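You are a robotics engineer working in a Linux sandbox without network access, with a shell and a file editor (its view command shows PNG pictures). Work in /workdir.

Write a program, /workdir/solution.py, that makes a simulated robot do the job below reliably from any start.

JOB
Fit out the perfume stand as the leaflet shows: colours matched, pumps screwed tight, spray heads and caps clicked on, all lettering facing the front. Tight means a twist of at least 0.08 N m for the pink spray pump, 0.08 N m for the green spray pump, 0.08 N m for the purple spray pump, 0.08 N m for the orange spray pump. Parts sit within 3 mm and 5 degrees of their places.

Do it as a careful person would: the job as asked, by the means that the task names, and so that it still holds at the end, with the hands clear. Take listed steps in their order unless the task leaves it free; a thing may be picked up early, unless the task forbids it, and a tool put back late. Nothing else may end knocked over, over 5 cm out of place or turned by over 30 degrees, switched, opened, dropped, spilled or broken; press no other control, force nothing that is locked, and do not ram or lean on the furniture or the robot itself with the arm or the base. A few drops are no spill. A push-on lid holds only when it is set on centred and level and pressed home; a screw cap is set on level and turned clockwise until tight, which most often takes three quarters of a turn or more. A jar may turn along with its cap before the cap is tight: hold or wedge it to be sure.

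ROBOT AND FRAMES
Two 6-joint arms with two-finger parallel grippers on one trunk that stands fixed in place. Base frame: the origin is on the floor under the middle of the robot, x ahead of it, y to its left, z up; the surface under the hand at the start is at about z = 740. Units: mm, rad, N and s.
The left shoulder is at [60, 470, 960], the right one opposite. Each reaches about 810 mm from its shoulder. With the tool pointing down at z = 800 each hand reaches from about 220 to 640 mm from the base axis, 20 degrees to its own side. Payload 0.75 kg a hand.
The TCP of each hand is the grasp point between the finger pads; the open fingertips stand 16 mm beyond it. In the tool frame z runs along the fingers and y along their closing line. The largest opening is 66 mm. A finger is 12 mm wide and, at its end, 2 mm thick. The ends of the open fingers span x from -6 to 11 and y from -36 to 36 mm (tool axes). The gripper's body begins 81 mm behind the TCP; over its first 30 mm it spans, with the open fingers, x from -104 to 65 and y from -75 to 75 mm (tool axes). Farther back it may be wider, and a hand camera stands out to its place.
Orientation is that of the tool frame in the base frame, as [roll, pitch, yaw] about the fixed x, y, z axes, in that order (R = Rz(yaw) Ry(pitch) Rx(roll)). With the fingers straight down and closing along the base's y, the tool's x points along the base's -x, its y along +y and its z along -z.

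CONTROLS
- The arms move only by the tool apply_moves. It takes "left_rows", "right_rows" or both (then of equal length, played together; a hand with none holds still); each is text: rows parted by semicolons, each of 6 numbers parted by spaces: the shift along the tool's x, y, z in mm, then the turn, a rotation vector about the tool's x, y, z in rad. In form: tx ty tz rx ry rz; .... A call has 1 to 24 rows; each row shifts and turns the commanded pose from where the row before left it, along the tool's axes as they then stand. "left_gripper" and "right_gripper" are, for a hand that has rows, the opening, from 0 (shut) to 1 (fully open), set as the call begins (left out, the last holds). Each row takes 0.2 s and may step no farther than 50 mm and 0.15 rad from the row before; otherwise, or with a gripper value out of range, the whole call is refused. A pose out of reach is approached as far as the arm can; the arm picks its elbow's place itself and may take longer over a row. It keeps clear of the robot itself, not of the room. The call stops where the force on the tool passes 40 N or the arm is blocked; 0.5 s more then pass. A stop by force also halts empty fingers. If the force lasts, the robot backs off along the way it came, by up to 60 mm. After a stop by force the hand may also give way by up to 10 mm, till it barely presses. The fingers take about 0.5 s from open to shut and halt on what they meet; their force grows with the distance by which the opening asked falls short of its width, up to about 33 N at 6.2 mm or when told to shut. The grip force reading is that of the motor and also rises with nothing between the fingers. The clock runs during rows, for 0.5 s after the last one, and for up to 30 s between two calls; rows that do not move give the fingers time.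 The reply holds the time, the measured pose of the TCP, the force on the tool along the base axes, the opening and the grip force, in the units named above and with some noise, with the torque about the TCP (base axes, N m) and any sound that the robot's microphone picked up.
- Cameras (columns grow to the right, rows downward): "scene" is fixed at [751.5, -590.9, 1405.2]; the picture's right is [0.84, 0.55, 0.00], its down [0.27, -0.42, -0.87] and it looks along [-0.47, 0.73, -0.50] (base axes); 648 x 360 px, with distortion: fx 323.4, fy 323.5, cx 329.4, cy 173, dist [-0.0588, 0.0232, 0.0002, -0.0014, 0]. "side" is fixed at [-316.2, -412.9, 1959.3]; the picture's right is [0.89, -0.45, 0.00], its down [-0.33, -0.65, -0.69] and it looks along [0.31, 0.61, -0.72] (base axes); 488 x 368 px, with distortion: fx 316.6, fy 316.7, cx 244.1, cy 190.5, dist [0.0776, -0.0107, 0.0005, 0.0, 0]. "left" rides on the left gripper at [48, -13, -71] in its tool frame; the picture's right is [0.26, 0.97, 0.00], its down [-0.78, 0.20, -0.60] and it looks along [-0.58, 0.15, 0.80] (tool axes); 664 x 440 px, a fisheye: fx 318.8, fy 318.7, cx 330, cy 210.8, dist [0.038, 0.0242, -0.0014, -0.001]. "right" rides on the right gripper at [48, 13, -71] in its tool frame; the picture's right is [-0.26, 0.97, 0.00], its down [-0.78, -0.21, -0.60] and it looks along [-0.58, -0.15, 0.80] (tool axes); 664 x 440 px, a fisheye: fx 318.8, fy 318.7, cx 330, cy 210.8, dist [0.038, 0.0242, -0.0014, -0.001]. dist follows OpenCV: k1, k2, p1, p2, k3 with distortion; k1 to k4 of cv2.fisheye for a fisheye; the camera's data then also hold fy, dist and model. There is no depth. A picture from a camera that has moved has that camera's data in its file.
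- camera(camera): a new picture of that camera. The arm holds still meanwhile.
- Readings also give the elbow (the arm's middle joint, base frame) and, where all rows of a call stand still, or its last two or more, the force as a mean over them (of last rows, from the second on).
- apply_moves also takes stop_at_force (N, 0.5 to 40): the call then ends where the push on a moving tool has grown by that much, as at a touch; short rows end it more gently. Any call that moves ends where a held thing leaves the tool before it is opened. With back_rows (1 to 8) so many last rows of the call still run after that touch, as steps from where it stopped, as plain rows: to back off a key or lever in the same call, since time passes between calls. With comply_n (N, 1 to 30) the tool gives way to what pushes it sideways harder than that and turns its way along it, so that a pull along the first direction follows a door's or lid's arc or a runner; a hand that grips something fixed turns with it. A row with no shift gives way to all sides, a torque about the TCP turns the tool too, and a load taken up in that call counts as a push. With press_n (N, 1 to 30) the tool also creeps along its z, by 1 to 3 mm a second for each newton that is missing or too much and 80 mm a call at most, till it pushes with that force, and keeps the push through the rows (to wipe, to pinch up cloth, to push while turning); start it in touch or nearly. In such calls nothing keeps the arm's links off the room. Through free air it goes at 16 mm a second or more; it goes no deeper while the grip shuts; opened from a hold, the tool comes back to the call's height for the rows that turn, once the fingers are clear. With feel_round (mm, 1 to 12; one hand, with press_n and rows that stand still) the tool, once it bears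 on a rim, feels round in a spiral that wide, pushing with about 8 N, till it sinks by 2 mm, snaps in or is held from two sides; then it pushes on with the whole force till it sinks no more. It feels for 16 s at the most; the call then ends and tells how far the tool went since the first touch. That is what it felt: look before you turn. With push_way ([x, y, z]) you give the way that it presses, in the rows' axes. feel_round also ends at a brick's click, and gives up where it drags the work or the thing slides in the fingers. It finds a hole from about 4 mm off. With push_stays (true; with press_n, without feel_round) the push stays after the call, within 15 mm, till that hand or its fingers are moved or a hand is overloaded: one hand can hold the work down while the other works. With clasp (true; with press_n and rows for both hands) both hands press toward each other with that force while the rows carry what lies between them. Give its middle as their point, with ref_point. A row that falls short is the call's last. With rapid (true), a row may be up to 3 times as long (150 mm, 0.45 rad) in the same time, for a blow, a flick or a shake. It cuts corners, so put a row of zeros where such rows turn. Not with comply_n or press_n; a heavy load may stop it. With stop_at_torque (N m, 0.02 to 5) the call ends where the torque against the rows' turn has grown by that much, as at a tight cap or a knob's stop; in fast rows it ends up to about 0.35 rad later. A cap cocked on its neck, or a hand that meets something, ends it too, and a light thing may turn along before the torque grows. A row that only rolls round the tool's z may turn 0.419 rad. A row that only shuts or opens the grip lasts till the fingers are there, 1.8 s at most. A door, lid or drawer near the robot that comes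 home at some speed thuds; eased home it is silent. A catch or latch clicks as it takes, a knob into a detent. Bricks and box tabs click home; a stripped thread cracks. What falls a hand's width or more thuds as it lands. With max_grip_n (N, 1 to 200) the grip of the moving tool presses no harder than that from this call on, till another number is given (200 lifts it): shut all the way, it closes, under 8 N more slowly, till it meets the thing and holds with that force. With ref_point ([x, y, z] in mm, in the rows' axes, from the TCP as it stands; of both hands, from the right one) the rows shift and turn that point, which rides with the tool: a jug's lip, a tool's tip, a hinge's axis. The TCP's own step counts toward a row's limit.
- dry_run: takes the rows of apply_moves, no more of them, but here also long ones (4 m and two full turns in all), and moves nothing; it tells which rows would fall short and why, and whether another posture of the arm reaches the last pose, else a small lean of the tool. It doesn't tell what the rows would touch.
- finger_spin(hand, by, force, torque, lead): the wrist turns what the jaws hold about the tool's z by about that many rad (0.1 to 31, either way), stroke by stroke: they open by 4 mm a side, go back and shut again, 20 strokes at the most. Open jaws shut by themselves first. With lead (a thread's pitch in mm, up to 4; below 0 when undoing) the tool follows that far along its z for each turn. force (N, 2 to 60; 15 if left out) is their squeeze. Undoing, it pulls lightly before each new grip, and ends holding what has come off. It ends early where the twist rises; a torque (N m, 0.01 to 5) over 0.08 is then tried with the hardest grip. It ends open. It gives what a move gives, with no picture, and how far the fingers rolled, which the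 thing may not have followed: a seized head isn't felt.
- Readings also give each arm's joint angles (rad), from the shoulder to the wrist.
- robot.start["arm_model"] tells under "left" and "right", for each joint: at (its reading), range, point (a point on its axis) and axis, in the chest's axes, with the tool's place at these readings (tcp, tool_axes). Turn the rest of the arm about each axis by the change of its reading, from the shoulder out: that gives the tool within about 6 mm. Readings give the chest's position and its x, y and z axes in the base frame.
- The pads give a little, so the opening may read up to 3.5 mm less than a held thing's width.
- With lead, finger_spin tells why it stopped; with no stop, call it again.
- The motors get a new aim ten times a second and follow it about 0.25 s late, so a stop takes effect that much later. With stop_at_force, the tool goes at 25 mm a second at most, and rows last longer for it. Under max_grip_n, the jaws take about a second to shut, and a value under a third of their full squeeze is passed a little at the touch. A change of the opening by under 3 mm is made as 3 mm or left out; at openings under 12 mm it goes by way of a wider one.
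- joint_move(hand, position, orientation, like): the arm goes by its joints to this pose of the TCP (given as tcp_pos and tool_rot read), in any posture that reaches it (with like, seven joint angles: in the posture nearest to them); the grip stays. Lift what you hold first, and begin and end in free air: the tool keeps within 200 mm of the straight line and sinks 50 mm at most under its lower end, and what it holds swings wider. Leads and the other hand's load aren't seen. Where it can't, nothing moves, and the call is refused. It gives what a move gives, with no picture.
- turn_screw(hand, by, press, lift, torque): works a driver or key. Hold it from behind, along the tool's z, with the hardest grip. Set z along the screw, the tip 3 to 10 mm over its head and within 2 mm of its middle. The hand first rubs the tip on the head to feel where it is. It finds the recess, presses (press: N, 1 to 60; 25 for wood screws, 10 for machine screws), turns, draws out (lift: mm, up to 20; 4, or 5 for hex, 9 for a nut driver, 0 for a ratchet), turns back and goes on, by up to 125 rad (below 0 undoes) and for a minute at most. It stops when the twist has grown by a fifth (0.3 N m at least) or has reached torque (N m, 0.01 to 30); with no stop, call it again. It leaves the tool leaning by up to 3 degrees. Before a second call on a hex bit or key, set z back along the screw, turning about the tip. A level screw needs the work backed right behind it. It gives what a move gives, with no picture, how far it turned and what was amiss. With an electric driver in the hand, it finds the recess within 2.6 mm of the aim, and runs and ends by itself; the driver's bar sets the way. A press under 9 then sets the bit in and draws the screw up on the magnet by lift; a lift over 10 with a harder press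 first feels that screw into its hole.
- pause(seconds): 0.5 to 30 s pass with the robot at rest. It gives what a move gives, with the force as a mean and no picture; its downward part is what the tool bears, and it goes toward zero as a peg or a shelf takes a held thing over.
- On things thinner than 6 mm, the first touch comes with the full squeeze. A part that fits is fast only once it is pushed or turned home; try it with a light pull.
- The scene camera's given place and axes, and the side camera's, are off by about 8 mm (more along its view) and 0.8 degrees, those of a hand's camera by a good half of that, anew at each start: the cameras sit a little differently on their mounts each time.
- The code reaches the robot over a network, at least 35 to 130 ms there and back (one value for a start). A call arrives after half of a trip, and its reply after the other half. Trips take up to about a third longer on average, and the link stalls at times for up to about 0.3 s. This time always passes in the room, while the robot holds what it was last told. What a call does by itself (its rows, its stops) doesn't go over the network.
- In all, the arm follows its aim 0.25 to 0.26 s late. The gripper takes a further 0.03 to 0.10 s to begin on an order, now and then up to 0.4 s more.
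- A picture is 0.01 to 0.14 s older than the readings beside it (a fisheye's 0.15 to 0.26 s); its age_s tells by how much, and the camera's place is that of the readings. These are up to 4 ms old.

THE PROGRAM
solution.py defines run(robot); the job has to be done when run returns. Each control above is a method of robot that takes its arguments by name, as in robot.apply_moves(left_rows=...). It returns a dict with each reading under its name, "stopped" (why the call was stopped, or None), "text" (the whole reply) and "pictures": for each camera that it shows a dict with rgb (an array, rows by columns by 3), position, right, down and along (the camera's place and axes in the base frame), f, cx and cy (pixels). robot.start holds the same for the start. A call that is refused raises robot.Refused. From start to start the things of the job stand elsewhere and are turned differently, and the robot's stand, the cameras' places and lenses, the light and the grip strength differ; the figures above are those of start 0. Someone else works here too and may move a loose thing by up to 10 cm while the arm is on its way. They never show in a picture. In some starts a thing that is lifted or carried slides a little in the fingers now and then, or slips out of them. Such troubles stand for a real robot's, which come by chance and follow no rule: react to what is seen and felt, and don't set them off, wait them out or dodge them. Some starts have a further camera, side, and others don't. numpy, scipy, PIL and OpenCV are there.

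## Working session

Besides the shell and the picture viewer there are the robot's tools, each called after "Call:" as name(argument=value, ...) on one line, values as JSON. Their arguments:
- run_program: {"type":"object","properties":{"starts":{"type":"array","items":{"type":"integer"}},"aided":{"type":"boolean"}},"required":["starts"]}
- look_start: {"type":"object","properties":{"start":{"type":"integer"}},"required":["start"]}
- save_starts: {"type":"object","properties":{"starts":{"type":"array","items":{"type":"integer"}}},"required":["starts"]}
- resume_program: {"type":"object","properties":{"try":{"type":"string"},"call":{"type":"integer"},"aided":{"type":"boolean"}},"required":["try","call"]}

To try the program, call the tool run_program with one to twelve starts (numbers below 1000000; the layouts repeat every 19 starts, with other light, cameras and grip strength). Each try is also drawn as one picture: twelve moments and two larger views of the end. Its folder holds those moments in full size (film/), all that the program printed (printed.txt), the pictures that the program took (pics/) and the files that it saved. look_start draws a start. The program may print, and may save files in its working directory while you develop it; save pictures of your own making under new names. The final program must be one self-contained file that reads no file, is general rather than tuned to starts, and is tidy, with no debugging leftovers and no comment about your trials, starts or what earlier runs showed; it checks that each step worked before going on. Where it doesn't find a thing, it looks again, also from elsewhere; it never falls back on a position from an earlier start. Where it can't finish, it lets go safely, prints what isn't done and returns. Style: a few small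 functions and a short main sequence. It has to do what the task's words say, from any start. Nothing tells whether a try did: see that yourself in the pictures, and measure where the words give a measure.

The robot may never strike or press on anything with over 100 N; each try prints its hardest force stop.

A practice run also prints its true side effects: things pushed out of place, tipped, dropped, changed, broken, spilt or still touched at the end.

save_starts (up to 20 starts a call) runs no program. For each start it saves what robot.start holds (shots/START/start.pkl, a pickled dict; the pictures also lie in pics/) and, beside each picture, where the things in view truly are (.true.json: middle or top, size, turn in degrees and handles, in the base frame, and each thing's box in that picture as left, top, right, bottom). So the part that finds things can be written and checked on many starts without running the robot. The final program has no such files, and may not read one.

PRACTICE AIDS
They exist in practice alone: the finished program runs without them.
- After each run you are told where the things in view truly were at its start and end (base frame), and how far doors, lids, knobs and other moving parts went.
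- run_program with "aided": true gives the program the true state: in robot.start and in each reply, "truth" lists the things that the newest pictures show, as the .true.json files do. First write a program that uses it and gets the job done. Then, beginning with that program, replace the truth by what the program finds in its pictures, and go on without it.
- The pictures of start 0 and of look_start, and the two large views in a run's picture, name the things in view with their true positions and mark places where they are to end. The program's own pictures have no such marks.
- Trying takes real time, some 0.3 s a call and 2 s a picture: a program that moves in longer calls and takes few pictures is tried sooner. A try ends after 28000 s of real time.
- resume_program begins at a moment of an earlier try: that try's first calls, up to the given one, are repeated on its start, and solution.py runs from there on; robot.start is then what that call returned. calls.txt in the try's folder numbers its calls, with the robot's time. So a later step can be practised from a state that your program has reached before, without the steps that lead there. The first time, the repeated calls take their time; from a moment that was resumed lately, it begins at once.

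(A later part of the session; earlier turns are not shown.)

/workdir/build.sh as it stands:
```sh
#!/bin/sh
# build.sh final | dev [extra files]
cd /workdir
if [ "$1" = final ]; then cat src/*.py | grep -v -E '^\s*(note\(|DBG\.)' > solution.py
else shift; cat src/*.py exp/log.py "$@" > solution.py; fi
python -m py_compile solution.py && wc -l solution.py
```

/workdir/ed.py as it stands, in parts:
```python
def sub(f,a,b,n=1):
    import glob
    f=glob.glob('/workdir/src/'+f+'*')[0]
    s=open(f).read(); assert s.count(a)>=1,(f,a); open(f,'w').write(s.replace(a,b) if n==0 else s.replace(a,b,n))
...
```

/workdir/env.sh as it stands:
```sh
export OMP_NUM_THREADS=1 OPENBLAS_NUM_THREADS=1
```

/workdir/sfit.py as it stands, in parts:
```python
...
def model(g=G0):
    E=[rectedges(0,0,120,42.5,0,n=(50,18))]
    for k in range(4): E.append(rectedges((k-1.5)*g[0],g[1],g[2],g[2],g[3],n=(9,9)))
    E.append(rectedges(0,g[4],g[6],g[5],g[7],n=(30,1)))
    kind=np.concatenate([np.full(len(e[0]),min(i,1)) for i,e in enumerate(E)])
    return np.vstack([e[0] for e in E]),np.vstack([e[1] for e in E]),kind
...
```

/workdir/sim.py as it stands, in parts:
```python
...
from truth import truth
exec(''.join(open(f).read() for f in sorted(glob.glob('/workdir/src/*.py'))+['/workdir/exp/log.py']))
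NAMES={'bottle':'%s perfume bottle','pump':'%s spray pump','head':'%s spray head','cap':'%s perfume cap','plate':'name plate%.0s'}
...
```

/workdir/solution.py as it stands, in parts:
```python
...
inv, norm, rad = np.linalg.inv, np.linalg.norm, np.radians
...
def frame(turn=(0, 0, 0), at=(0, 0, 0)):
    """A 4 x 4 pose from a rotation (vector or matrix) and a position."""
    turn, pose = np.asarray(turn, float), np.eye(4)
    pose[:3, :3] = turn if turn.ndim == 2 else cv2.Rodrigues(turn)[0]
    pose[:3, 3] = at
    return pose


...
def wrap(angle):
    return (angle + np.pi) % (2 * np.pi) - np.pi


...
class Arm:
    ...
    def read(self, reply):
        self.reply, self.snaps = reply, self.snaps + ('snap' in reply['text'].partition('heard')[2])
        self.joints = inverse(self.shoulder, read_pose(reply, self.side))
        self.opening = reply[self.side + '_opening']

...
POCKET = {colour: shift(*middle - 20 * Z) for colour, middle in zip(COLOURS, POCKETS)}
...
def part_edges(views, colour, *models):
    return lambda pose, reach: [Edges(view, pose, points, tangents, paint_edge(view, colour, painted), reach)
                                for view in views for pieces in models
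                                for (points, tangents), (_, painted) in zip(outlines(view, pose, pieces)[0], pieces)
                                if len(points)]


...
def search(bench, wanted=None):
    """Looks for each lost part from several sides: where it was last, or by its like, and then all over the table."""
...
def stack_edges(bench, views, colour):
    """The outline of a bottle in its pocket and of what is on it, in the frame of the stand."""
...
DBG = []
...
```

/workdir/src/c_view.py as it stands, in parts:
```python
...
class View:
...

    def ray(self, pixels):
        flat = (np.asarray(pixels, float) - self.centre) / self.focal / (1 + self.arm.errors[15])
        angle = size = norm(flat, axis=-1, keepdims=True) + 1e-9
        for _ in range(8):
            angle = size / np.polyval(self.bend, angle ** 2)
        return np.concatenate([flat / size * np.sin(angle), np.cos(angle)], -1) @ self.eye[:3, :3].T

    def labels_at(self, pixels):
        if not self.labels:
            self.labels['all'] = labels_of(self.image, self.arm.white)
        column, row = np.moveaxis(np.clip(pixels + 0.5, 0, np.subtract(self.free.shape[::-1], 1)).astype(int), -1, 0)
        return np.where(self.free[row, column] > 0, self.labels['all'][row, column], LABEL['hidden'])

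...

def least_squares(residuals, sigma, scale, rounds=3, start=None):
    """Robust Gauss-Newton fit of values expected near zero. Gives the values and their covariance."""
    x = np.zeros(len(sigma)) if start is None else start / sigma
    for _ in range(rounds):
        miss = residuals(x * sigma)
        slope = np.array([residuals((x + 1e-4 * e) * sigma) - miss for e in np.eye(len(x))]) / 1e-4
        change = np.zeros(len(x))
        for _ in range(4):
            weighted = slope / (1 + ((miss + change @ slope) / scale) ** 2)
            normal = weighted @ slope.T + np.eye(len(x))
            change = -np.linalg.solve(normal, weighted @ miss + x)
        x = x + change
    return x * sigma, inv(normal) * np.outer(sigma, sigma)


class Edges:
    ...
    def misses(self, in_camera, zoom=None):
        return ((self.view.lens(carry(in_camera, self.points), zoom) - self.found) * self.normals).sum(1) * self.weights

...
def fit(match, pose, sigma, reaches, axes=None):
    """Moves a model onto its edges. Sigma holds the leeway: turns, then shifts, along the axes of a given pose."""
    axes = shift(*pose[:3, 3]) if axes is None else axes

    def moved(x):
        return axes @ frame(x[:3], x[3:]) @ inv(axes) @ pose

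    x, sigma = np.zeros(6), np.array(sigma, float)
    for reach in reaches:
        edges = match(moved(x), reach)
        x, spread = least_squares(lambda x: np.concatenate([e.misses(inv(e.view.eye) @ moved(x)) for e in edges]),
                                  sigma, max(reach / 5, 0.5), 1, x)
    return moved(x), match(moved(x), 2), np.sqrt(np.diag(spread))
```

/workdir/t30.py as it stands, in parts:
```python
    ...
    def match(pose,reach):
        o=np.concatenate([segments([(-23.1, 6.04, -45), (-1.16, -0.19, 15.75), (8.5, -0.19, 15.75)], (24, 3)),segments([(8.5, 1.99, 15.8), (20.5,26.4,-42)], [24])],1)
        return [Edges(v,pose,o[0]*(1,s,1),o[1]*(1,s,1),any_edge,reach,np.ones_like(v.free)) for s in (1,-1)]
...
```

```bash
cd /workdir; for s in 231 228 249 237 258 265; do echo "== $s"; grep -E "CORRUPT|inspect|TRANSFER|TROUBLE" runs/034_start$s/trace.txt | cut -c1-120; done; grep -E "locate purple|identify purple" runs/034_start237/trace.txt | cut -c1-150
```

```text
== 231
c60 t109 v28 CORRUPT pink bottle 1
c60 t109 v28 CORRUPT green bottle 2
c60 t109 v28 TRANSFER pink bottle left lean [0.07 0.  ] True [368.58  65.62 750.  ]
c89 t182 v35 inspect pink bottle True [ 1.24 -0.54  0.    0.  ]
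c89 t182 v35 TRANSFER green bottle left lean [0.08 0.  ] True [345.49  13.73 749.06]
c117 t221 v42 inspect green bottle True [ 0.   0.   0.  -0.7]
c119 t225 v43 inspect green bottle True [ 0.   0.  -0.7 -1. ]
c122 t235 v44 inspect green bottle True [ 1.   0.  -0.7 -1. ]
c122 t235 v44 TRANSFER green bottle left lean [0. 0.] True [345.73  13.91 749.74]
c153 t285 v51 inspect green bottle True [1.3 0.  0.  0. ]
c153 t285 v51 TRANSFER purple bottle left lean [5.02 5.  ] True [323.35 -38.52 749.56]
c179 t320 v57 inspect orange bottle False [  0.    -2.78 -11.58  -0.42]
c181 t324 v58 inspect orange bottle True [  0.    -2.78 -11.59  -1.42]
c181 t324 v58 TRANSFER orange bottle left lean [0.32 0.  ] False [304.8  364.55 755.9 ]
c192 t346 v60 TROUBLE the left arm was stopped in row 9 (left hand): the held thing left the tool; the commanded pose is
c206 t372 v65 inspect orange bottle False [ 0.    0.   -2.83 -1.  ]
c208 t377 v66 inspect orange bottle True [ 0.   -1.   -3.83 -1.  ]
c208 t377 v66 TRANSFER orange bottle left lean [1.23 0.  ] False [304.8  364.55 755.9 ]
c227 t408 v69 TRANSFER orange bottle left lean [40.08 50.  ] False [225.   0. 740.]
c248 t444 v72 TRANSFER orange bottle right lean [0.41 0.  ] True [300.58 -90.83 749.7 ]
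c277 t489 v79 inspect orange bottle True [ 1.3 -0.   0.   0. ]
== 228
c59 t106 v28 CORRUPT pink bottle 1
c59 t106 v28 CORRUPT green bottle 2
c59 t106 v28 TRANSFER pink bottle left lean [10.01 10.  ] True [413.24   9.7  750.  ]
c92 t194 v35 inspect pink bottle True [ 0.    0.   -0.7  -0.79]
c95 t203 v36 inspect pink bottle True [ 0.   -0.7  -0.79 -0.92]
c95 t203 v36 TRANSFER pink bottle left lean [15. 15.] True [413.57   9.45 749.81]
c124 t247 v43 inspect pink bottle True [ 1.11  0.   -1.    0.  ]
c124 t247 v43 TRANSFER green bottle left lean [0.06 0.  ] True [394.24  63.32 750.45]
c153 t288 v50 inspect green bottle True [ 0.    0.   -0.7  -0.01]
c156 t296 v51 inspect green bottle True [ 1.    0.   -0.7  -0.01]
c156 t296 v51 TRANSFER green bottle left lean [0. 0.] True [394.22  63.34 749.99]
c184 t333 v57 TRANSFER purple bottle left lean [0.04 0.  ] True [374.56 116.58 749.49]
c213 t376 v64 inspect purple bottle True [ 1.3  0.  -1.   0. ]
c215 t380 v65 inspect orange bottle True [ 0.   -7.16 -3.14 -1.  ]
c215 t380 v65 TRANSFER orange bottle left lean [0.15 0.  ] True [355.24 171.04 749.73]
c244 t420 v72 inspect orange bottle True [1.3 0.  0.  0. ]
== 249
c59 t104 v28 CORRUPT pink bottle 1
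c59 t104 v28 TRANSFER pink bottle left lean [40.11 40.  ] True [476.42 -33.33 750.  ]
c89 t181 v35 inspect pink bottle True [ 0.   0.  -0.7 -0.6]
c92 t190 v36 inspect pink bottle True [ 0.  -0.7 -0.6 -1. ]
c94 t194 v37 inspect pink bottle True [ 0.75 -0.7  -0.6  -1.  ]
c94 t194 v37 TRANSFER pink bottle right lean [20. 20.] True [476.85 -33.13 749.63]
c125 t244 v44 inspect pink bottle True [ 0.73  0.    0.   -1.  ]
c129 t253 v45 inspect green bottle True [ 1.1  -3.97 -0.16  0.  ]
c129 t253 v45 TRANSFER green bottle left lean [40.74 50.  ] True [481.7   23.45 749.21]
c172 t314 v55 inspect green bottle True [1.3  0.01 0.   0.  ]
c172 t314 v55 TRANSFER purple bottle left lean [4.78 5.  ] True [487.18  78.99 749.88]
c203 t360 v62 inspect purple bottle True [1.3 0.  0.  0. ]
c203 t360 v62 TRANSFER orange bottle left lean [0.12 0.  ] True [492.21 136.94 749.36]
c232 t402 v69 inspect orange bottle True [ 1.3   0.   -0.47  0.  ]
== 237
c59 t106 v28 CORRUPT pink bottle 1
c59 t106 v28 CORRUPT green bottle 2
c59 t106 v28 TRANSFER pink pump right lean [10.12 10.5 ] False [280.79  -7.29 752.46]
c80 t176 v31 TRANSFER pink bottle left lean [10.1 10. ] True [494.71 143.39 750.  ]
c124 t240 v41 inspect pink bottle True [ 0.92 -1.    0.    0.  ]
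c124 t240 v41 TRANSFER green bottle left lean [5. 5.] True [487.08  87.28 748.63]
c179 t312 v54 inspect green bottle True [ 0.   0.  -0.7 -1. ]
c182 t322 v55 inspect green bottle True [ 1.   0.  -0.7 -1. ]
c182 t322 v55 TRANSFER green bottle left lean [0. 0.] True [487.4   86.84 749.49]
c213 t366 v62 inspect green bottle True [1.3 0.  0.  0. ]
c213 t366 v62 inspect purple bottle False [ 0.    0.   -7.39 -9.05]
c216 t373 v63 inspect purple bottle True [ 0.    0.   -7.39 -9.05]
c216 t373 v63 TRANSFER purple bottle left lean [20.23 20.  ] False [350.   74.1 755.9]
c220 t382 v65 TROUBLE the purple bottle is not where it was 
c233 t408 v70 inspect purple bottle False [ 0.    0.   -4.27 -1.01]
c235 t413 v71 inspect purple bottle True [ 0.   -0.01 -5.27 -1.01]
c235 t413 v71 TRANSFER purple bottle left lean [10.36 10.  ] False [350.   74.1 755.9]
c255 t445 v74 inspect purple bottle False [ 0.   -0.01 -7.22 -1.01]
c257 t449 v75 inspect purple bottle True [ 0.   -1.01 -8.22 -1.01]
c257 t449 v75 TRANSFER purple bottle right lean [39.94 50.  ] False [325.   0. 740.]
c280 t496 v78 TRANSFER purple bottle left lean [15.72 15.  ] True [478.98  30.38 749.03]
c310 t541 v85 inspect orange bottle True [ 1.58 -8.03 -0.45  0.  ]
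c310 t541 v85 TRANSFER orange bottle left lean [29.96 30.  ] True [471.11 -25.96 749.57]
== 258
c59 t102 v28 CORRUPT pink bottle 1
c59 t102 v28 CORRUPT green bottle 2
c59 t102 v28 TRANSFER purple pump left lean [38.93  9.5 ] False [530.   411.58 752.46]
c79 t166 v31 TRANSFER pink bottle left lean [19.96 20.  ] True [462.11  11.74 750.  ]
c108 t204 v38 inspect pink bottle True [ 0.   0.  -0.7 -1. ]
c111 t212 v39 inspect pink bottle True [ 0.  -0.7 -1.  -1. ]
c111 t212 v39 TRANSFER pink bottle left lean [30. 30.] True [462.59  11.95 749.99]
c141 t257 v46 inspect pink bottle True [ 1.11  0.   -0.89  0.  ]
c141 t257 v46 TRANSFER green bottle left lean [0.09 0.  ] True [449.66  67.77 750.21]
c184 t318 v56 inspect green bottle True [ 0.   0.   0.  -0.7]
c186 t322 v57 inspect green bottle True [ 0.   0.  -0.7 -1. ]
c188 t326 v58 inspect green bottle True [ 0.   -0.7  -1.   -0.89]
c188 t326 v58 TRANSFER green bottle left lean [5. 5.] True [449.65  67.28 749.87]
c231 t382 v68 inspect green bottle True [ 1.3   0.   -0.76  0.  ]
c231 t382 v68 TRANSFER purple bottle left lean [1.56 0.  ] False [225.45 220.2  755.9 ]
c251 t415 v71 TRANSFER purple bottle left lean [39.11 50.  ] False [260.  40. 740.]
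c271 t448 v74 TRANSFER purple bottle left lean [0.21 0.  ] True [436.92 123.04 750.11]
c299 t484 v81 inspect purple bottle True [ 1.3  -0.05  0.    0.  ]
c301 t489 v82 inspect orange bottle True [ 0.   -5.16 -4.99 -1.  ]
c301 t489 v82 TRANSFER orange bottle left lean [0.17 0.  ] True [424.07 178.83 750.17]
c330 t529 v89 inspect orange bottle True [ 1.3  -0.23  0.    0.  ]
== 265
c59 t104 v28 CORRUPT pink bottle 1
c59 t104 v28 TRANSFER pink bottle right lean [40. 40.] True [ 430.35 -126.94  750.  ]
c90 t182 v35 inspect pink bottle True [0.62 0.   0.   0.  ]
c92 t186 v36 inspect pink bottle True [ 0.62 -1.    0.    0.  ]
c94 t190 v37 inspect pink bottle True [ 0.62 -1.   -1.    0.  ]
c96 t195 v38 inspect pink bottle True [ 0.62 -1.   -1.   -1.  ]
c96 t195 v38 TRANSFER green bottle right lean [30.37 60.  ] False [ 520. -415.  740.]
c117 t238 v41 TRANSFER green bottle right lean [0.39 0.  ] True [ 377.37 -104.68  750.29]
c147 t280 v48 inspect green bottle True [ 1.3   0.   -0.69  0.  ]
c147 t280 v48 TRANSFER purple bottle left lean [0.34 0.  ] False [290.9 320.  755.9]
c167 t316 v51 TRANSFER purple bottle left lean [38.93 50.  ] True [324.31 -84.79 750.35]
c198 t361 v59 inspect purple bottle True [1.3 0.  0.  0. ]
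c200 t365 v60 inspect orange bottle True [ 0.78  0.   -2.95 -2.47]
c200 t365 v60 TRANSFER orange bottle left lean [5.04 5.  ] True [270.54 -62.58 750.27]
c242 t420 v70 inspect orange bottle True [ 1.3 -1.   0.   0. ]
c59 t106 v28 identify purple bottle ([570.96 248.35 755.99] [ 0.76 -0.65  0.  ]) [ 0.    0.   -7.39 -9.05]
c59 t106 v28 identify purple pump ([ 520.72 -120.8   803.07] [-0. -0.  1.]) [0.5]
c59 t106 v28 identify purple head ([ 379.32 -208.37  748.03] [-0.  0.  1.]) [ 0.5  -1.58]
c59 t106 v28 identify purple cap ([ 444.01 -254.8   746.51] [-0.  0.  1.]) [ 0.5  -6.01]
c220 t382 v65 locate purple bottle [ 21.99 -15.92   0.95] [-0.01 -0.05  1.46] -0.02
c233 t408 v70 identify purple bottle ([598.34 311.11 755.  ] [ 0.69 -0.72  0.  ]) [ 0.    0.   -4.27 -1.01]
c239 t421 v73 locate purple bottle [ 0.39 -0.41 -1.18] [-1.59  0.51 -0.36] 2.04
c263 t466 v77 locate purple bottle [0.48 1.62 0.96] [ 0.25 -0.36 -0.05] 1.45
c285 t507 v80 locate purple bottle [-0.72  0.77  1.2 ] [ 0.08 -0.09 -0.23] 1.86
```

```bash
cd /workdir && cp -r src v/src_ctx15a && cat src/a_*.py src/b_*.py
```

```text
"""Fits out the perfume stand: bottles, pumps, spray heads, caps and the name plate."""
import collections
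import contextlib
import copy
import itertools

import cv2
import numpy as np
from scipy.ndimage import gaussian_filter1d
from scipy.spatial import ConvexHull, cKDTree
from scipy.spatial.transform import Rotation

inv, norm, rad = np.linalg.inv, np.linalg.norm, np.radians
X, Y, Z = np.eye(3)


# ---------------------------------------------------------------- geometry

def frame(turn=(0, 0, 0), at=(0, 0, 0)):
    """A 4 x 4 pose from a rotation (vector or matrix) and a position."""
    turn, pose = np.asarray(turn, float), np.eye(4)
    pose[:3, :3] = turn if turn.ndim == 2 else cv2.Rodrigues(turn)[0]
    pose[:3, 3] = at
    return pose


def shift(x=0, y=0, z=0):
    return frame(at=(x, y, z))


def turn_of(pose):
    return Rotation.from_matrix(pose[:3, :3]).as_rotvec()


def carry(pose, points):
    return np.asarray(points, float) @ pose[:3, :3].T + pose[:3, 3]


def unit(v):
    return v / (norm(v, axis=-1, keepdims=True) + 1e-12)


def wrap(angle):
    return (angle + np.pi) % (2 * np.pi) - np.pi


def yaw_of(pose):
    return np.arctan2(pose[1, 0], pose[0, 0])


def between(a, b, share):
    """The pose that lies this share of the way from a to b."""
    pose = a @ frame(share * turn_of(inv(a) @ b))
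    pose[:3, 3] = a[:3, 3] + share * (b[:3, 3] - a[:3, 3])
    return pose


# ---------------------------------------------------------------- arm kinematics

UPPER, CRANK, FOREARM, HAND = 300.0, 59.55, 300.0, 199.8
LOWEST = np.array([-2.9, -1.7, 0.42, -2.9, 0.2, -2.95])
HIGHEST = np.array([2.9, 1.17, 3.0, 2.9, 2.12, 2.95])


def forward(shoulder, q):
    return (frame(q[0] * Z, shoulder) @ frame(q[1] * Y) @ frame(q[2] * Y, (CRANK, 0, UPPER))
            @ frame(q[3] * Z) @ frame(q[4] * Y, (0, 0, FOREARM)) @ frame(q[5] * Z) @ shift(z=HAND))


def inverse(shoulder, poses):
    """Joint angles (elbow up, wrist bent down) for one or many tool poses. Out of reach, the arm is straight."""
    axes = poses[..., :3, :3]
    x, y, z = np.moveaxis(poses[..., :3, 3] - HAND * axes[..., 2] - shoulder, -1, 0)
    out, link, crank = np.hypot(x, y), np.hypot(UPPER, CRANK), np.arctan2(CRANK, UPPER)
    bend = np.arccos(np.clip((out ** 2 + z ** 2 - link ** 2 - FOREARM ** 2) / (2 * link * FOREARM), -1, 1))
    waist = np.arctan2(y, x)
    lean = np.arctan2(out, z) - np.arctan2(FOREARM * np.sin(bend), link + FOREARM * np.cos(bend))
    cw, sw, cp, sp = np.cos(waist), np.sin(waist), np.cos(lean + bend), np.sin(lean + bend)
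    forearm = np.stack([np.stack([cw * cp, sw * cp, -sp], -1), np.stack([-sw, cw, 0 * cw], -1),
                        np.stack([cw * sp, sw * sp, cp], -1)], -2)
    w = forearm @ axes
    return np.stack([waist, lean - crank, bend + crank, np.arctan2(w[..., 1, 2], w[..., 0, 2]),
                     np.arccos(np.clip(w[..., 2, 2], -1, 1)), np.arctan2(w[..., 2, 1], -w[..., 2, 0])], -1)


# ---------------------------------------------------------------- one arm

OPEN = 66.0
FRICTION = np.array([2.1, 18.5, 6.6, 4.0, 3.6, 3.0]) / 1000
STIFFNESS = np.array([43, 265, 227, 78, 37, 10.4]) * 1000
STILL = '0 0 0 0 0 0'


class Trouble(Exception):
    """A step did not work out."""


class NoWay(Trouble):
    """No free path was found, and nothing has moved."""


class Blocked(Trouble):
    """The hand was kept from a place."""


def overreach(q):
    """How far joint angles lie beyond their limits."""
    return np.maximum(LOWEST - q, q - HIGHEST).max(-1)


def within_limits(q, margin=0.0):
    return overreach(q) < -margin


def read_pose(reply, side):
    return frame(Rotation.from_euler('xyz', reply[side + '_tool_rot']).as_matrix(), reply[side + '_tcp_pos'])


def joint_path(stops):
    """Joint angles, one set for each row, that lead through the stops."""
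    path = []
    for start, end in zip(stops, stops[1:]):
        count = int(np.ceil(max(abs(end - start) / [0.07, 0.06, 0.08, 0.12, 0.12, 0.13]) - 1e-6))
        path += [start + (end - start) * (i + 1) / count for i in range(count)]
    return np.array(path or stops[-1:])


class Arm:
    """Moves a hand in true coordinates. Its errors are those of the joints, the base, the camera and the lens."""

    def __init__(self, robot, side):
        start = robot.start
        self.robot, self.side, self.sign = robot, side, 1 if side == 'left' else -1
        self.shoulder = np.add(start['chest position'], start['arm_model'][side]['point'][1])
        picture = start['pictures'][side]
        axes = Rotation.from_matrix(np.column_stack([picture[k] for k in ('right', 'down', 'along')]))
        self.drawn_mount = inv(read_pose(start, side)) @ frame(axes.as_matrix(), picture['position'])
        self.errors, self.white, self.snaps = np.zeros(16), np.ones(3), 0
        self.read(start)
        self.aim = self.joints

    def read(self, reply):
        self.reply, self.snaps = reply, self.snaps + ('snap' in reply['text'].partition('heard')[2])
        self.joints = inverse(self.shoulder, read_pose(reply, self.side))
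        self.opening = reply[self.side + '_opening']

    def tool(self, joints=None, errors=None):
        errors = self.errors if errors is None else errors
        return forward(self.shoulder + errors[6:9], (self.joints if joints is None else joints) + errors[:6])

    def mount(self, errors=None):
        errors = self.errors if errors is None else errors
        return self.drawn_mount @ frame(errors[12:15], errors[9:12])

    def solve(self, poses):
        return inverse(self.shoulder + self.errors[6:9], poses) - self.errors[:6]

    def reaches(self, poses, margin=0.0):
        return within_limits(self.solve(poses), margin)

    def lag(self, joints):
        """How far each joint's aim must lead it to overcome friction, and the sag under gravity."""
        spread = (norm(carry(self.tool(joints), -100 * Z)[:2] - self.shoulder[:2]) - 450) / 100
        shoulder = np.eye(6)[1] * spread / 1000
        return FRICTION + 3.4 * shoulder, -4.5 * shoulder

    def preload(self, joints, force):
        """How far each joint's aim must lead it for the fingertips to push down with this force."""
        heights = [carry(self.tool(joints + 1e-4 * nudge), 10 * Z)[2] for nudge in np.eye(7, 6)]
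        return force * (heights[6] - np.array(heights[:6])) / 1e-4 / STIFFNESS

    def play(self, rows, **options):
        for first in range(0, len(rows), 24):
            self.read(self.robot.apply_moves(**{self.side + '_rows': ';'.join(rows[first:first + 24])}, **options))
            if self.reply['stopped']:
                self.aim = self.joints
                raise Blocked('the %s arm was %s' % (self.side, self.reply['stopped']))

    def send(self, aims, rest=0, **options):
        """Sets the joints' aims one after the other, as rows."""
        pose, rows = forward(self.shoulder, self.aim), []
        for self.aim in aims:
            goal = forward(self.shoulder, self.aim)
            count = int(max(norm(goal[:3, 3] - pose[:3, 3]) / 48, norm(turn_of(inv(pose) @ goal)) / 0.145)) + 1
            for left in range(count, 0, -1):
                step = inv(pose) @ between(pose, goal, 1 / left)
                rows.append(' '.join('%.5f' % v for v in (*step[:3, 3], *turn_of(step))))
                pose = pose @ step
        self.play(rows + [STILL] * rest, **options)

    def outcome(self, aims):
        """Where friction leaves the joints after these aims."""
        joints = self.joints
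        for aim in aims:
            band, sag = self.lag(joints)
            joints = np.clip(joints, aim - sag - band, aim - sag + band)
        return joints

    def drive(self, aims, rest=0, **options):
        """Sends aims, and learns from where the joints come to rest how far the true aim has strayed."""
        begin, expected = self.joints, self.outcome(aims)
        self.send(aims, rest, **options)
        band, sag = self.lag(self.joints)
        lead = np.where(abs(self.joints - begin) > 0.002, self.aim - expected, self.aim - self.joints) - sag
        self.aim = self.joints + sag + np.clip(lead, -band, band)

    def lead(self, path):
        """The aims that take the joints along a path against their friction."""
        band, sag = self.lag(self.joints)
        last, slack, aims = self.joints, np.clip((self.aim - self.joints - sag) / band, -1, 1), []
        for q in path:
            moves = abs(q - last) > 0.0008
            slack, last = np.where(moves, np.sign(q - last), slack), np.where(moves, q, last)
            band, sag = self.lag(q)
            aims.append(last + sag + slack * band)
        return aims

    def follow(self, path, rest=0, **options):
        self.drive(self.lead(path), rest, **options)

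    def straight(self, goal, step):
        here = self.tool()
        count = int(max(norm(goal[:3, 3] - here[:3, 3]) / step, norm(turn_of(inv(here) @ goal)) / 0.1)) + 1
        path = self.solve(np.array([between(here, goal, (i + 1) / count) for i in range(count)]))
        if overreach(path).max() > max(0.06, overreach(self.solve(here)) + 0.02):
            raise NoWay('the %s hand cannot reach there' % self.side)
        return path

    def line(self, goal, step=12.0, **options):
        self.follow(self.straight(goal, step), **options)

    def glide(self, point, spot):
        """Lowers a point of the tool to a spot, with rows that do not turn: those are the most exact. Gives the miss."""
        aimed, here = forward(self.shoulder, self.aim), carry(self.tool(), point)
        way, move, aims = np.r_[spot[:2], min(spot[2], here[2] - 0.2)] - here, np.zeros(3), []
        for share in np.linspace(0, 1, int(norm(way) / 4) + 2)[1:]:
            for _ in range(20):
                aim = inverse(self.shoulder, shift(*move) @ aimed)
                if not within_limits(aim, -0.2):
                    raise NoWay('the %s hand cannot reach there' % self.side)
                move = move + 0.7 * (here + share * way - carry(self.tool(self.outcome(aims + [aim])), point))
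            aims.append(aim)
        self.drive(aims)
        note('glide', move, carry(self.tool(), point) - spot)
        return carry(self.tool(), point) - spot

    def descend(self, goal, point, tolerance):
        """Comes down to a pose, square to the closing line and most exactly with one point of the tool. Gives the miss."""
        wrist, square = carry(goal, -HAND * Z) - self.shoulder, Z - goal[2, 1] * goal[:3, 1]
        slant = square / square[2] + 0.12 * np.sign(wrist[2]) * unit(wrist * [1, 1, 0])  # This keeps the elbow turning one way.
        self.line(shift(*17 * slant) @ goal)
        note('lead', carry(self.tool(), point) - carry(goal, point))
        for height in (8, 0, -0.5):
            miss = self.glide(point, carry(goal, point) + height * slant)
            if miss[2] > 7.5 or not height and norm(miss[:2]) < tolerance and miss[2] < 1.5:
                break
        return miss + height * slant

    def push(self, height, force):
        """Goes straight down towards a height and ends with a downward force. Gives the height that is left."""
        aims = self.lead(self.straight(shift(z=min(height - self.tool()[2, 3], -1)) @ self.tool(), 3))
        self.send(aims + [aims[-1] + self.preload(self.joints, share * force)
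                          for share in np.linspace(0, 1, int(force / 4) + 2)[1:]], 1)
        note('push', force, self.tool()[2, 3] - height, self.reply[self.side + '_contact_force'], self.snaps)
        return self.tool()[2, 3] - height

    def roll(self, angle, step, sink=0.0, **options):
        """Turns the last joint alone. Gives the twist that it is left with."""
        count = int(abs(angle) / step) + 1
        self.aim = inverse(self.shoulder, forward(self.shoulder, self.aim) @ frame(angle * Z, sink * Z))
        self.play(['0 0 %.4f 0 0 %.5f' % (sink / count, angle / count)] * count, **options)
        return self.reply[self.side + '_wrist_torque'][2]

    def relax(self):
        """Takes the load off the joints without moving them."""
        self.send(np.linspace(self.aim, self.joints + self.lag(self.joints)[1], 3)[1:])

    def grip(self, width, rest=3, **options):
        self.send([], rest, **{self.side + '_gripper': min(width / OPEN, 1)}, **options)
```

```bash
cd /workdir && cat src/d_*.py src/g_*.py
```

```text
# ---------------------------------------------------------------- the stand and the calibration on it

POCKETS = np.array([((i - 1.5) * 57, 11, 0) for i in range(4)])
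SLOT = np.array([0, -29, 0])


def segments(corners, counts):
    """Points and tangents along a chain of corners."""
    corners = np.array(corners, float)
    lines = [(a + (b - a) * np.arange(1, n + 1)[:, None] / (n + 1), np.tile(unit(b - a), (n, 1)))
             for a, b, n in zip(corners, corners[1:], counts)]
    return np.concatenate(lines, 1)


def rectangle(centre, x, y, z, counts):
    return segments(centre + np.array([(-x, -y, z), (x, -y, z), (x, y, z), (-x, y, z), (-x, -y, z)]), counts * 2)


RIM = rectangle(0, 120, 42.5, 0, (40, 14))
HOLES = np.concatenate([rectangle(p, 16.5, 16.5, -1.1, (8, 8)) for p in POCKETS]
                       + [rectangle(SLOT, 60.4, 1.6, -0.6, (24, 1))], 1)


def hole_edge(profile):
    return np.maximum(contrast(profile)[0], 0)


def stand_edges(views):
    return lambda pose, reach: [Edges(view, pose, *lines, strength, reach) for view in views
                                for lines, strength in ((RIM, any_edge), (HOLES, hole_edge))]


def stand_guesses(view, centre, span, yaws):
    """Likely poses of the stand, from its dark holes and its grey top in the picture seen from above."""
    xs, ys = (c + np.arange(-span - 135, span + 136, 3.0) for c in centre[:2])
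    image, free = view.from_above(level_grid(xs, ys, STAND_TOP))
    free = free.astype(np.float32)
    light = np.log(image.mean(2) + 10)
    dark = (cv2.GaussianBlur(light * free, (0, 0), 6) / (cv2.GaussianBlur(free, (0, 0), 6) + 1e-3) - light)
    warm = (image[..., 0] - image[..., 2]) / (image.max(2) + 5)
    grey = np.median(warm[free > 0]) - 0.08 - warm if free.any() else warm
    guesses = []
    for yaw in yaws:
        x, y, _ = np.moveaxis(carry(frame(-yaw * Z), level_grid(*[np.arange(-135, 136, 3.0)] * 2, 0)), -1, 0)
        top = (abs(x) < 120) & (abs(y) < 42.5)
        holes = top & ((abs((x + 114) % 57 - 28.5) < 16.5) & (abs(y - 11) < 16.5) | (abs(x) < 60) & (abs(y + 29) < 3))
        pattern = np.where(holes, 1, top * -holes.sum() / (top & ~holes).sum())
        outline = np.where(top, 1, -2.0 * ((abs(x) < 130) & (abs(y) < 52)))
        score = sum(cv2.matchTemplate(np.clip(seen, -top_value, top_value) * free, wanted.astype(np.float32), cv2.TM_CCORR)
                    for seen, top_value, wanted in ((dark, 0.5, pattern), (2 * grey, 0.1, outline)))
        i, j = np.unravel_index(score.argmax(), score.shape)
        guesses.append((score.max(), frame(yaw * Z, (xs[i + 45], ys[j + 45], STAND_TOP))))
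    return [pose for _, pose in sorted(guesses, key=lambda guess: -guess[0])]


def spot_stand(view, near=None):
    """The stand as one picture shows it, with its edges, or None."""
    guesses = (stand_guesses(view, (400, 20), 260, rad(np.arange(0, 360, 6)))[:6] if near is None else
               stand_guesses(view, near[:3, 3], 45, yaw_of(near) + rad(np.arange(-9, 10, 3)))[:2])
    fits = [fit(stand_edges([view]), guess, [0.05] * 3 + [15] * 3, (8, 6, 4, 3, 2, 2)) for guess in guesses]
    pose, (rim, holes), _ = max(fits, key=lambda found: sum(edges.hits().sum() for edges in found[1]))
    if holes.hits().sum() > max(70, 0.6 * holes.free.sum()) and rim.hits().sum() > max(30, 0.5 * rim.free.sum()):
        return pose, (rim, holes)


def finger_edges(view):
    """The outline of the open fingers, which ties the camera to the tool."""
    outline = segments([(-23.1, 6.04, -45), (-1.16, -0.19, 15.75), (8.5, -0.19, 15.75)], (24, 3))
    outline = np.concatenate([outline, segments([(8.5, 1.99, 15.8), (15.1, 15.4, -16)], [16])], 1)
    points = np.vstack([(outline[0] + view.opening / 2 * Y) * (1, side, 1) for side in (1, -1)])
    tangents = np.vstack([outline[1] * (side, 1, side) for side in (1, -1)])
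    tool, everywhere = view.arm.tool(view.joints), np.full_like(view.free, 255)
    first = Edges(view, tool, points, tangents, any_edge, 2, everywhere)
    shifts = np.array(list(itertools.product(np.arange(-9, 9.1), np.arange(-9, 9.1), np.arange(-16, 16.1, 2))))
    pixels = view.lens(carry(inv(view.arm.mount()), points) + shifts[:, None])
    light = np.log(cv2.GaussianBlur(view.image.mean(2), (0, 0), 1.5) + 10)
    score = abs(sample(light, pixels + 2.5 * first.normals) - sample(light, pixels - 2.5 * first.normals)).clip(0, 0.5).sum(1)
    guess = shift(*view.eye[:3, :3] @ shifts[score.argmax()]) @ tool
    return fit(lambda pose, reach: [Edges(view, pose, points, tangents, any_edge, reach, everywhere)],
               guess, [0.008] * 3 + [3] * 3, (5, 4, 3, 2))[1][0]


ERROR_SIZES = np.r_[rad([1, 1, 1, 2.5, 2.5, 2.5]), 1, 1, 4, 6, 6, 8, rad([0.6] * 3), 0.006]


def calibrate(arms, stand, stand_marks, finger_marks):
    """Finds the arms' errors and the stand's pose that explain all the edges. Gives that pose."""
    def placed(x):
        return frame((yaw_of(stand) + x[-1]) * Z, (*stand[:2, 3] + x[-3:-1], STAND_TOP))

    def misses(x):
        errors = dict(zip(arms, x[:-3].reshape(len(arms), -1)))
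        out = []
        for edges in stand_marks + finger_marks:
            arm = edges.view.arm
            thing = inv(arm.tool(edges.view.joints, errors[arm])) @ placed(x) if edges in stand_marks else np.eye(4)
            out.append(edges.misses(inv(arm.mount(errors[arm])) @ thing, errors[arm][15]))
        return np.concatenate(out) / 2

    sigma = np.r_[np.tile(ERROR_SIZES, len(arms)), 50, 50, 0.3]
    x = np.r_[np.concatenate([arm.errors for arm in arms]), 0, 0, 0]
    for scale in (20, 3, 0.4):
        x = least_squares(misses, sigma, scale, 2, x)[0]
    for arm, errors in zip(arms, x[:-3].reshape(len(arms), -1)):
        arm.errors = errors
    return placed(x)


# ---------------------------------------------------------------- room to move, and the choice of grasps

CELL, MAP_CORNER, MAP_SIZE = 2.0, np.array([-100, -900]), (550, 900)
BASE_PLATE = block(140, 800, TABLE, 833) + 38 * X
PAD = 2.0
BODY = np.array([(x, y, z) for z, xs, ys in (
    (-60, (30, 48, 66), (-22, 0, 22)), (-81, (-35, -13, 8, 30), np.linspace(-75, 75, 8)), (-84, (-104, -81, -58), (-27, 0, 27)),
    (-111, (-35, 30), (-75, 75)), (-135, (-104, -70), (-27, 27)), (-150, (-45, 0, 45), (-45, 0, 45)), (-200, (-50, 0, 50), (-50, 0, 50)))
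    for x in xs for y in ys])

# Where a part is held: height on it, depth beyond the tool point, width, spare room a side, force, and extra cost.
Handle = collections.namedtuple('Handle', 'height depth width spare force cost')
HANDLES = {'bottle': [Handle(46, 7, 32, 6, 25, 0), Handle(28, 7, 32, 6, 25, 2), Handle(12, 7, 32, 6, 25, 4)],
           'pump': [Handle(12, 10, 19.2, 6, 25, 0), Handle(14, 10, 19.2, 6, 25, 0.4)]
           + [Handle(height, 12, 3, 4, 15, 4) for height in (-17, -28, -41, -46)],
           'head': [Handle(8.5, 10, 12.4, 5, 200, 0), Handle(8.5, 13, 12.4, 5, 200, 2)],
           'cap': [Handle(26, 5, 26, 4, 20, 0)],
           'slab': [Handle(4.5, 15, 22, 4, 25, 0)],
           'plate': [Handle(18.5, 12.3, 3, 4, 200, 0)]}
PLATE_ASIDE = 40


def cells(points):
    return (np.asarray(points)[..., :2] - MAP_CORNER) / CELL


def finger_points(opening):
    """Points all over both fingers, in the tool frame."""
    corners = fingers(opening)
    corners[..., 1] = np.clip(corners[..., 1], -opening / 2 - 27, opening / 2 + 27)
    shares = np.array([0, 0.08, 0.17, 0.3, 0.45, 0.65, 0.85])[:, None, None, None]
    sections = np.concatenate([corners[:, 0] + shares * (corners[:, 1] - corners[:, 0]), corners[:, 1:].swapaxes(0, 1)])
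    weights = np.array([[(1 - a) * (1 - b), (1 - a) * b, a * (1 - b), a * b] for a in np.linspace(0, 1, 4) for b in (0, 0.5, 1)])
    return (weights @ sections).reshape(-1, 3)


class Room:
    """Height maps of the things on the table, widened by margins."""

    def __init__(self, floor, solids):
        heights = np.full(MAP_SIZE, floor, np.float32)
        for corners in sorted(solids, key=lambda corners: corners[:, 2].max()):
            hull = cv2.convexHull((cells(corners)[:, ::-1] * 8).round().astype(np.int32))
            cv2.fillConvexPoly(heights, hull, float(corners[:, 2].max()), shift=3)
        self.tight, self.easy, self.wide = (
            cv2.dilate(np.maximum(heights, floor + more), cv2.getStructuringElement(cv2.MORPH_ELLIPSE, (size, size)))
            for size, more in ((3, 0), (7, 0), (15, 15)))
        self.narrow = cv2.erode(heights, cv2.getStructuringElement(cv2.MORPH_ELLIPSE, (3, 3)))

    @staticmethod
    def gap(heights, poses, points):
        """For each pose, how far its points stay above a height map."""
        spots = points @ poses[..., :3, :3].swapaxes(-1, -2) + poses[..., None, :3, 3]
        i, j = np.moveaxis(np.clip(cells(spots) + 0.5, 0, np.subtract(MAP_SIZE, 1)).astype(int), -1, 0)
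        return (spots[..., 2] - heights[i, j]).min(-1)

    def headroom(self, poses, opening, load=None, close=False):
        """How far the hand and its load could sink and still travel safely, or at least pass close by."""
        points = np.vstack([finger_points(opening)[::2], BODY] + ([] if load is None else [load]))
        return self.gap(self.easy, poses, points) - 5 if close else self.gap(self.wide, poses, points) - 15


def route(arm, goal, room, opening, load=None):
    """A joint path to a pose that keeps clear of everything, by rising and pulling in at its ends if need be."""
    ends = np.array([arm.tool(), goal])
    turns = [[q for rise, pull in ((0, 0), (25, 0), (60, 0), (30, 30), (110, 0), (60, 70), (110, 50), (160, 100), (160, 200))
              for q in [arm.solve(shift(*rise * Z + pull * unit((arm.shoulder - end[:3, 3]) * [1, 1, 0])) @ end)]
              if within_limits(q, -0.05) or not rise] for end in ends]
    ways = [np.array([arm.joints, a, b, turns[1][0]]) for a, b in itertools.product(*turns) if within_limits(turns[1][0], -0.05)]
    ways.sort(key=lambda stops: abs(np.diff(stops, axis=0)).max(1).sum())
    for close in (False, True):
        least = min(room.headroom(ends, opening, load, close).min(), 0) - 1
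        for path in map(joint_path, ways):
            steps = np.vstack([np.linspace(a, b, 4)[1:] for a, b in zip([arm.joints, *path], path)])
            if all(room.headroom(arm.tool(q), opening, load, close) >= least for q in steps):
                return path
    raise NoWay('the %s hand finds no free way' % arm.side)


def grasps_of(kind, handle):
    """Tool poses in the part's frame, from above and leaning about the closing line, and their extra costs."""
    spins = rad((90, 270) if kind in ROUND else (0, 90, 180, 270) if kind == 'bottle' else (0, 180))
    asides = {'plate': (PLATE_ASIDE, -PLATE_ASIDE), 'slab': (0, 25, -25)}.get(kind, [0])
    leans = rad(np.r_[0, np.outer([5, 10, 15, 20, 30, 40, 50, 60, 75, 90, 100, 110, 125], [1, -1]).ravel()])
    grasps = [(frame(spin * Z, (aside, 0, handle.height + 2.5 * abs(np.sin(lean)) * (kind == 'pump')))
               @ frame((np.pi + lean) * Y) @ shift(-PAD, 0, -handle.depth),
               handle.cost + abs(lean) + 2 * lean ** 2 * (kind in ROUND) + abs(aside) / 100 * (kind == 'slab'))
              for spin in spins for lean in leans for aside in asides]
    return tuple(map(np.array, zip(*grasps)))


def hand_costs(arms, tools, room, opening, level, lift):
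    """For each arm and tool pose, how awkward it is to come down to it. Infinite where that cannot be done."""
    costs = np.full((len(arms), len(tools)), np.inf)
    usable = np.flatnonzero((abs(tools[:, 2, 1]) < 0.66) & (tools[:, 2, 2] < -0.35))
    usable = usable[np.any([arm.reaches(tools[usable], 0.03) for arm in arms], 0)]
    if not len(usable):
        return costs
    tools, tips = tools[usable], finger_points(opening)
    body = room.gap(room.wide, tools, BODY)
    free = (room.gap(room.narrow, tools, tips) > 0.5) & (body > -2) & ((tools[:, 2, :3] @ tips.T).min(1) + tools[:, 2, 3] > level)
    cost = 2 * np.arccos(-tools[:, 2, 2].clip(-1, 1)) + 8 * abs(tools[:, 2, 1]) + np.maximum(8 - body, 0) / 3
    cost += 1.5 * (room.gap(room.easy, tools, tips) < 0.5) + 10 * (room.gap(room.tight, tools, tips) < 0.5)
    hovers = tools.copy()
    hovers[:, 2, 3] += np.maximum(-room.headroom(tools, opening), lift)
    for row, arm in zip(costs, arms):
        joints = np.array([arm.solve(tools), arm.solve(hovers)])
        margins = np.minimum(joints - LOWEST, HIGHEST - joints).min(0)
        strain = (np.clip(1 - margins / 0.35, 0, 1) ** 2).sum(1) + 0.1 * abs(joints[0, :, 5])
        strain += 2 * np.clip(1.3 - joints[0, :, 2], 0, 1) ** 2
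        row[usable] = np.where(free & (margins > 0.03).all(1), cost + 2 * strain, np.inf)
    return costs


def first_leg(costs, start, goal, rests):
    """The hand and grasp (as an index) and the place to carry a part to: the goal, else a rest on the way to it."""
    places, table, here, rest_table = [goal], costs(goal)[None], costs(start), None
    best = np.inf, None, None
    for _ in range(4):
        i, grasp = np.unravel_index(np.argmin(table + here), table.shape)
        if table[i, grasp] + here[grasp] < best[0]:
            best = table[i, grasp] + here[grasp], grasp, places[i]
        if best[0] < 8 or not rests:
            break
        rest_table = np.array([costs(place) for place in rests]) if rest_table is None else rest_table
        places, table = rests, rest_table + (rest_table + table.min(0)).min(1, keepdims=True) + 4
    note('plan', round(best[0], 1))
    return best[1:]
```

```bash
cd /workdir && . ./env.sh && ./build.sh final && cat > lint.py <<'E'
import ast,builtins,re,sys
src=open('solution.py').read();t=ast.parse(src)
loads=[n.id for n in ast.walk(t) if isinstance(n,ast.Name) and isinstance(n.ctx,ast.Load)]
attrs=[n.attr for n in ast.walk(t) if isinstance(n,ast.Attribute) and isinstance(n.ctx,ast.Load)]
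stores={n.id for n in ast.walk(t) if isinstance(n,ast.Name) and isinstance(n.ctx,ast.Store)}|{n.name for n in ast.walk(t) if isinstance(n,(ast.FunctionDef,ast.ClassDef,ast.ExceptHandler))}|{a.arg for a in ast.walk(t) if isinstance(a,ast.arg)}|{(a.asname or a.name) for a in ast.walk(t) if isinstance(a,ast.alias)}
print('undefined',set(loads)-stores-set(dir(builtins)))
print('unused',{s for s in stores if s and s not in loads and s not in attrs})
print('attrs never read',{n.attr for n in ast.walk(t) if isinstance(n,ast.Attribute) and isinstance(n.ctx,ast.Store)}-set(attrs))
for f in ast.walk(t):
    if isinstance(f,ast.FunctionDef):
        L={n.id for n in ast.walk(f) if isinstance(n,ast.Name) and isinstance(n.ctx,ast.Load)}
        S={n.id for n in ast.walk(f) if isinstance(n,ast.Name) and isinstance(n.ctx,ast.Store)}|{a.arg for a in ast.walk(f) if isinstance(a,ast.arg)}
        if S-L-{'_','self'}: print(f.name,S-L-{'_','self'})
        if f.end_lineno-f.lineno>24: print('long',f.name,f.end_lineno-f.lineno)
print('max line',max(map(len,src.split('\n'))),'over 130:',sum(len(l)>130 for l in src.split('\n')))
print([l.strip() for l in src.split('\n') if re.search(r'open\(|note|DBG|truth|pickle|trial|debug|TODO',l)])
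E
python lint.py; grep -n "fit(" solution.py | grep -v "def " | cut -c1-140
```

```text
1943 solution.py
undefined set()
unused {'_', 'wrap', '__init__', 'ray', 'run'}
attrs never read set()
long outlines 26
long measure_hold 25
max line 141 over 130: 11
['pose = fit(lambda *trial: [edges for model in models for edges in model(*trial)],']
507:    fits = [fit(stand_edges([view]), guess, [0.05] * 3 + [15] * 3, (8, 6, 4, 3, 2, 2)) for guess in guesses]
526:    return fit(lambda pose, reach: [Edges(view, pose, points, tangents, any_edge, reach, everywhere)],
840:    pose, edges, _ = fit(part_edges(views, part.colour, *models), pose, [*tilts, 0.12, 4, 4, 1.5], reaches,
1412:        pose, edges, _ = fit(part_edges(in_hand, part.colour, part.pieces), axes @ frame(tilt * Y, drop * Z) @ inv(axes) @ before,
1448:    pose = fit(lambda *trial: [edges for model in models for edges in model(*trial)],
1450:    return fit(own, pose, [0.002, 0.002, 0.01, 1, 1, 1], (2, 2))[:2]
1479:    stand, edges, _ = fit(stack_edges(bench, views, colour), bench.stand, [0.002, 0.002, 0.02, 1.5, 1.5, 1], (8, 6, 4, 3, 2, 2),
```

```bash
cd /workdir && . ./env.sh && grep -n "\.ray(\|wrap(" sim.py show.py dev.py exp/*.py | cut -c1-100; timeout 100 python - <<'E'
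from ed import *
import re
s=open('src/c_view.py').read()
a=s.index('    def ray(self');b=s.index('    def labels_at');ray=s[a:b]
open('src/c_view.py','w').write(s[:a]+s[b:])
open('exp/log.py','a').write('class _V:\n'+ray+'View.ray = _V.ray\ndef wrap(angle): return (angle + np.pi) % (2 * np.pi) - np.pi\n')
sub('a_',"""def wrap(angle):
    return (angle + np.pi) % (2 * np.pi) - np.pi


""","")
sub('c_',"Gives the values and their covariance.","Sigma holds how large they may be.")
sub('c_',"    return x * sigma, inv(normal) * np.outer(sigma, sigma)","    return x * sigma")
sub('c_',"""        x, spread = least_squares(lambda x: np.concatenate([e.misses(inv(e.view.eye) @ moved(x)) for e in edges]),
                                  sigma, max(reach / 5, 0.5), 1, x)
    return moved(x), match(moved(x), 2), np.sqrt(np.diag(spread))""","""        x = least_squares(lambda x: np.concatenate([e.misses(inv(e.view.eye) @ moved(x)) for e in edges]),
                          sigma, max(reach / 5, 0.5), 1, x)
    return moved(x), match(moved(x), 2)""")
sub('c_',"def least_squares(residuals, sigma, scale, rounds=3, start=None):","def least_squares(residuals, sigma, scale, rounds, start):")
sub('c_',"    x = np.zeros(len(sigma)) if start is None else start / sigma","    x = start / sigma")
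sub('d_',"least_squares(misses, sigma, scale, 2, x)[0]","least_squares(misses, sigma, scale, 2, x)")
sub('d_',"pose, (rim, holes), _ = max(","pose, (rim, holes) = max(")
sub('f_',"""    pose, edges, _ = fit(part_edges(views, part.colour, *models), pose, [*tilts, 0.12, 4, 4, 1.5], reaches,
                         frame(""","""    pose, edges = fit(part_edges(views, part.colour, *models), pose, [*tilts, 0.12, 4, 4, 1.5], reaches,
                      frame(""")
sub('i_',"""        pose, edges, _ = fit(part_edges(in_hand, part.colour, part.pieces), axes @ frame(tilt * Y, drop * Z) @ inv(axes) @ before,
                             [0.01,""","""        pose, edges = fit(part_edges(in_hand, part.colour, part.pieces), axes @ frame(tilt * Y, drop * Z) @ inv(axes) @ before,
                          [0.01,""")
sub('i_',"lambda *trial: [edges for model in models for edges in model(*trial)]","lambda moved, reach: [edges for model in models for edges in model(moved, reach)]")
sub('i_',"1, 1, 1], (2, 2))[:2]","1, 1, 1], (2, 2))")
sub('i_',"""    stand, edges, _ = fit(stack_edges(bench, views, colour), bench.stand, [0.002, 0.002, 0.02, 1.5, 1.5, 1], (8, 6, 4, 3, 2, 2),
                          bench.stand @ POCKET[colour])""","""    stand, edges = fit(stack_edges(bench, views, colour), bench.stand, [0.002, 0.002, 0.02, 1.5, 1.5, 1], (8, 6, 4, 3, 2, 2),
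                       bench.stand @ POCKET[colour])""")
E
./build.sh final; python lint.py; awk 'length>130{print NR": "$0}' solution.py; grep -n "#" solution.py | grep -v -- "-----" | cut -c1-200
```

```text
sim.py:129:        if camera not in s.rays: s.rays[camera]=(v.ray((np.stack(np.meshgrid(np.arange(W*
exp/e4.py:72:        colour = 'purple' if abs(wrap(yaw_of(bench.stand) + 1.57)) < 1.5 else 'green'
exp/e5.py:117:        colour = 'purple' if abs(wrap(yaw_of(bench.stand) + 1.57)) < 1.5 else 'green'
1932 solution.py
undefined set()
unused {'_', '__init__', 'run'}
attrs never read set()
long outlines 26
long measure_hold 25
max line 141 over 130: 11
[]
985:     (-111, (-35, 30), (-75, 75)), (-135, (-104, -70), (-27, 27)), (-150, (-45, 0, 45), (-45, 0, 45)), (-200, (-50, 0, 50), (-50, 0, 50)))
1224:         views = [self.look(arm, [leaning(arm, centre, lean) @ gaze((0, 0, 0), distance + more, bearing + rad(turn), rad(pitch), rad(roll))
1225:                                  for more in (0, 30, 60, 120) for lean in range(0, 50, 5)]) for turn, pitch, roll, distance in stations]
1313:             views = bench.circle(bench.nearest_arm(centre), centre, np.roll(STATIONS, part.searches + part.mishaps // 2, 0)[[0, 1, 3, 4, 6]])
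1375:         fits = [refine(others, part, turned @ shift(z=slide)) for turned in reversals(part, part.pose) for slide in range(-24, 25, 12)]
1426:         pieces = [piece for piece in pieces if piece[0][:, 2].min() < height - 3] + [(c + height * Z, paint) for c, paint in part.top]
1457:                                for guess in stand_guesses(view, centre, 120, yaw_of(bench.stand) + rad(np.arange(-45, 46, 5)))[:3]]
1466:     """Fits a bottle in the stand, with what is on it, to pictures. Tells whether the top part is there, or None if it is hidden."""
1544:         return [frame(np.arctan2(*(b - a)[1::-1]) * Z, (a + b) / 2) for a, b in itertools.permutations(spots, 2) if 65 < norm(b - a) < 100]
1862:         options = [(cost + norm(pose[:3, 3] - arm.tool()[:3, 3]) / 200 + (bench.upsets - 1) * chance.uniform(), place._replace(poses=[pose]))
1864:                    for pose, cost in zip(place.poses, place_costs([arm], part, part.handle, grasp, place, room)[0, 0]) if cost < np.inf]
245:        slant = square / square[2] + 0.12 * np.sign(wrist[2]) * unit(wrist * [1, 1, 0])  # This keeps the elbow turning one way.
564:# Convex pieces of each kind of part, and whether they are painted. The front is towards -y.
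565:# A slab is the name plate when it has fallen flat; its upper edge is then towards -y.
607:# Name, range of hue, least saturation and least brightness. Later lines overrule earlier ones.
663:# What tells apart the poses of a part that have the same outline: the step from one such pose to the next and
664:# their number; then the place, facing and size of the mark (a label, an opening or lettering), and its contrast.
882:    if part.kind == 'bottle':  # A label begins with a step up to white all across the side, which a reflection does not.
988:# Where a part is held: height on it, depth beyond the tool point, width, spare room a side, force, and extra cost.
1374:    if part.kind == 'bottle' and pose[2, 2] < 0.5:  # From afar, its label may have been taken for its end.
1393:    if bench.slid or part.kind in PLATE_FORMS:  # The camera sees little of the plate, which tells less than the grasp does.
1505:# A place: poses that are all the same to a part; how far above them it meets an opening and how far above them that
1506:# guides it; and the forces that push it home. More than one force means that it has to click.
1513:BRUSH = 9.0  # The slot lies so near the caps that the usual margin round the hand has to be given up there.
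1627:    if part.kind == 'slab':  # Its edges are so low that the fingertips have to touch what it lies on.
1696:    with contextlib.suppress(Blocked):  # A stiff, outstretched arm is stopped by the slot's end.
1850:        part.evidence = np.array([0.3, 0, 0, 0])  # Its label has to be seen afresh.
```

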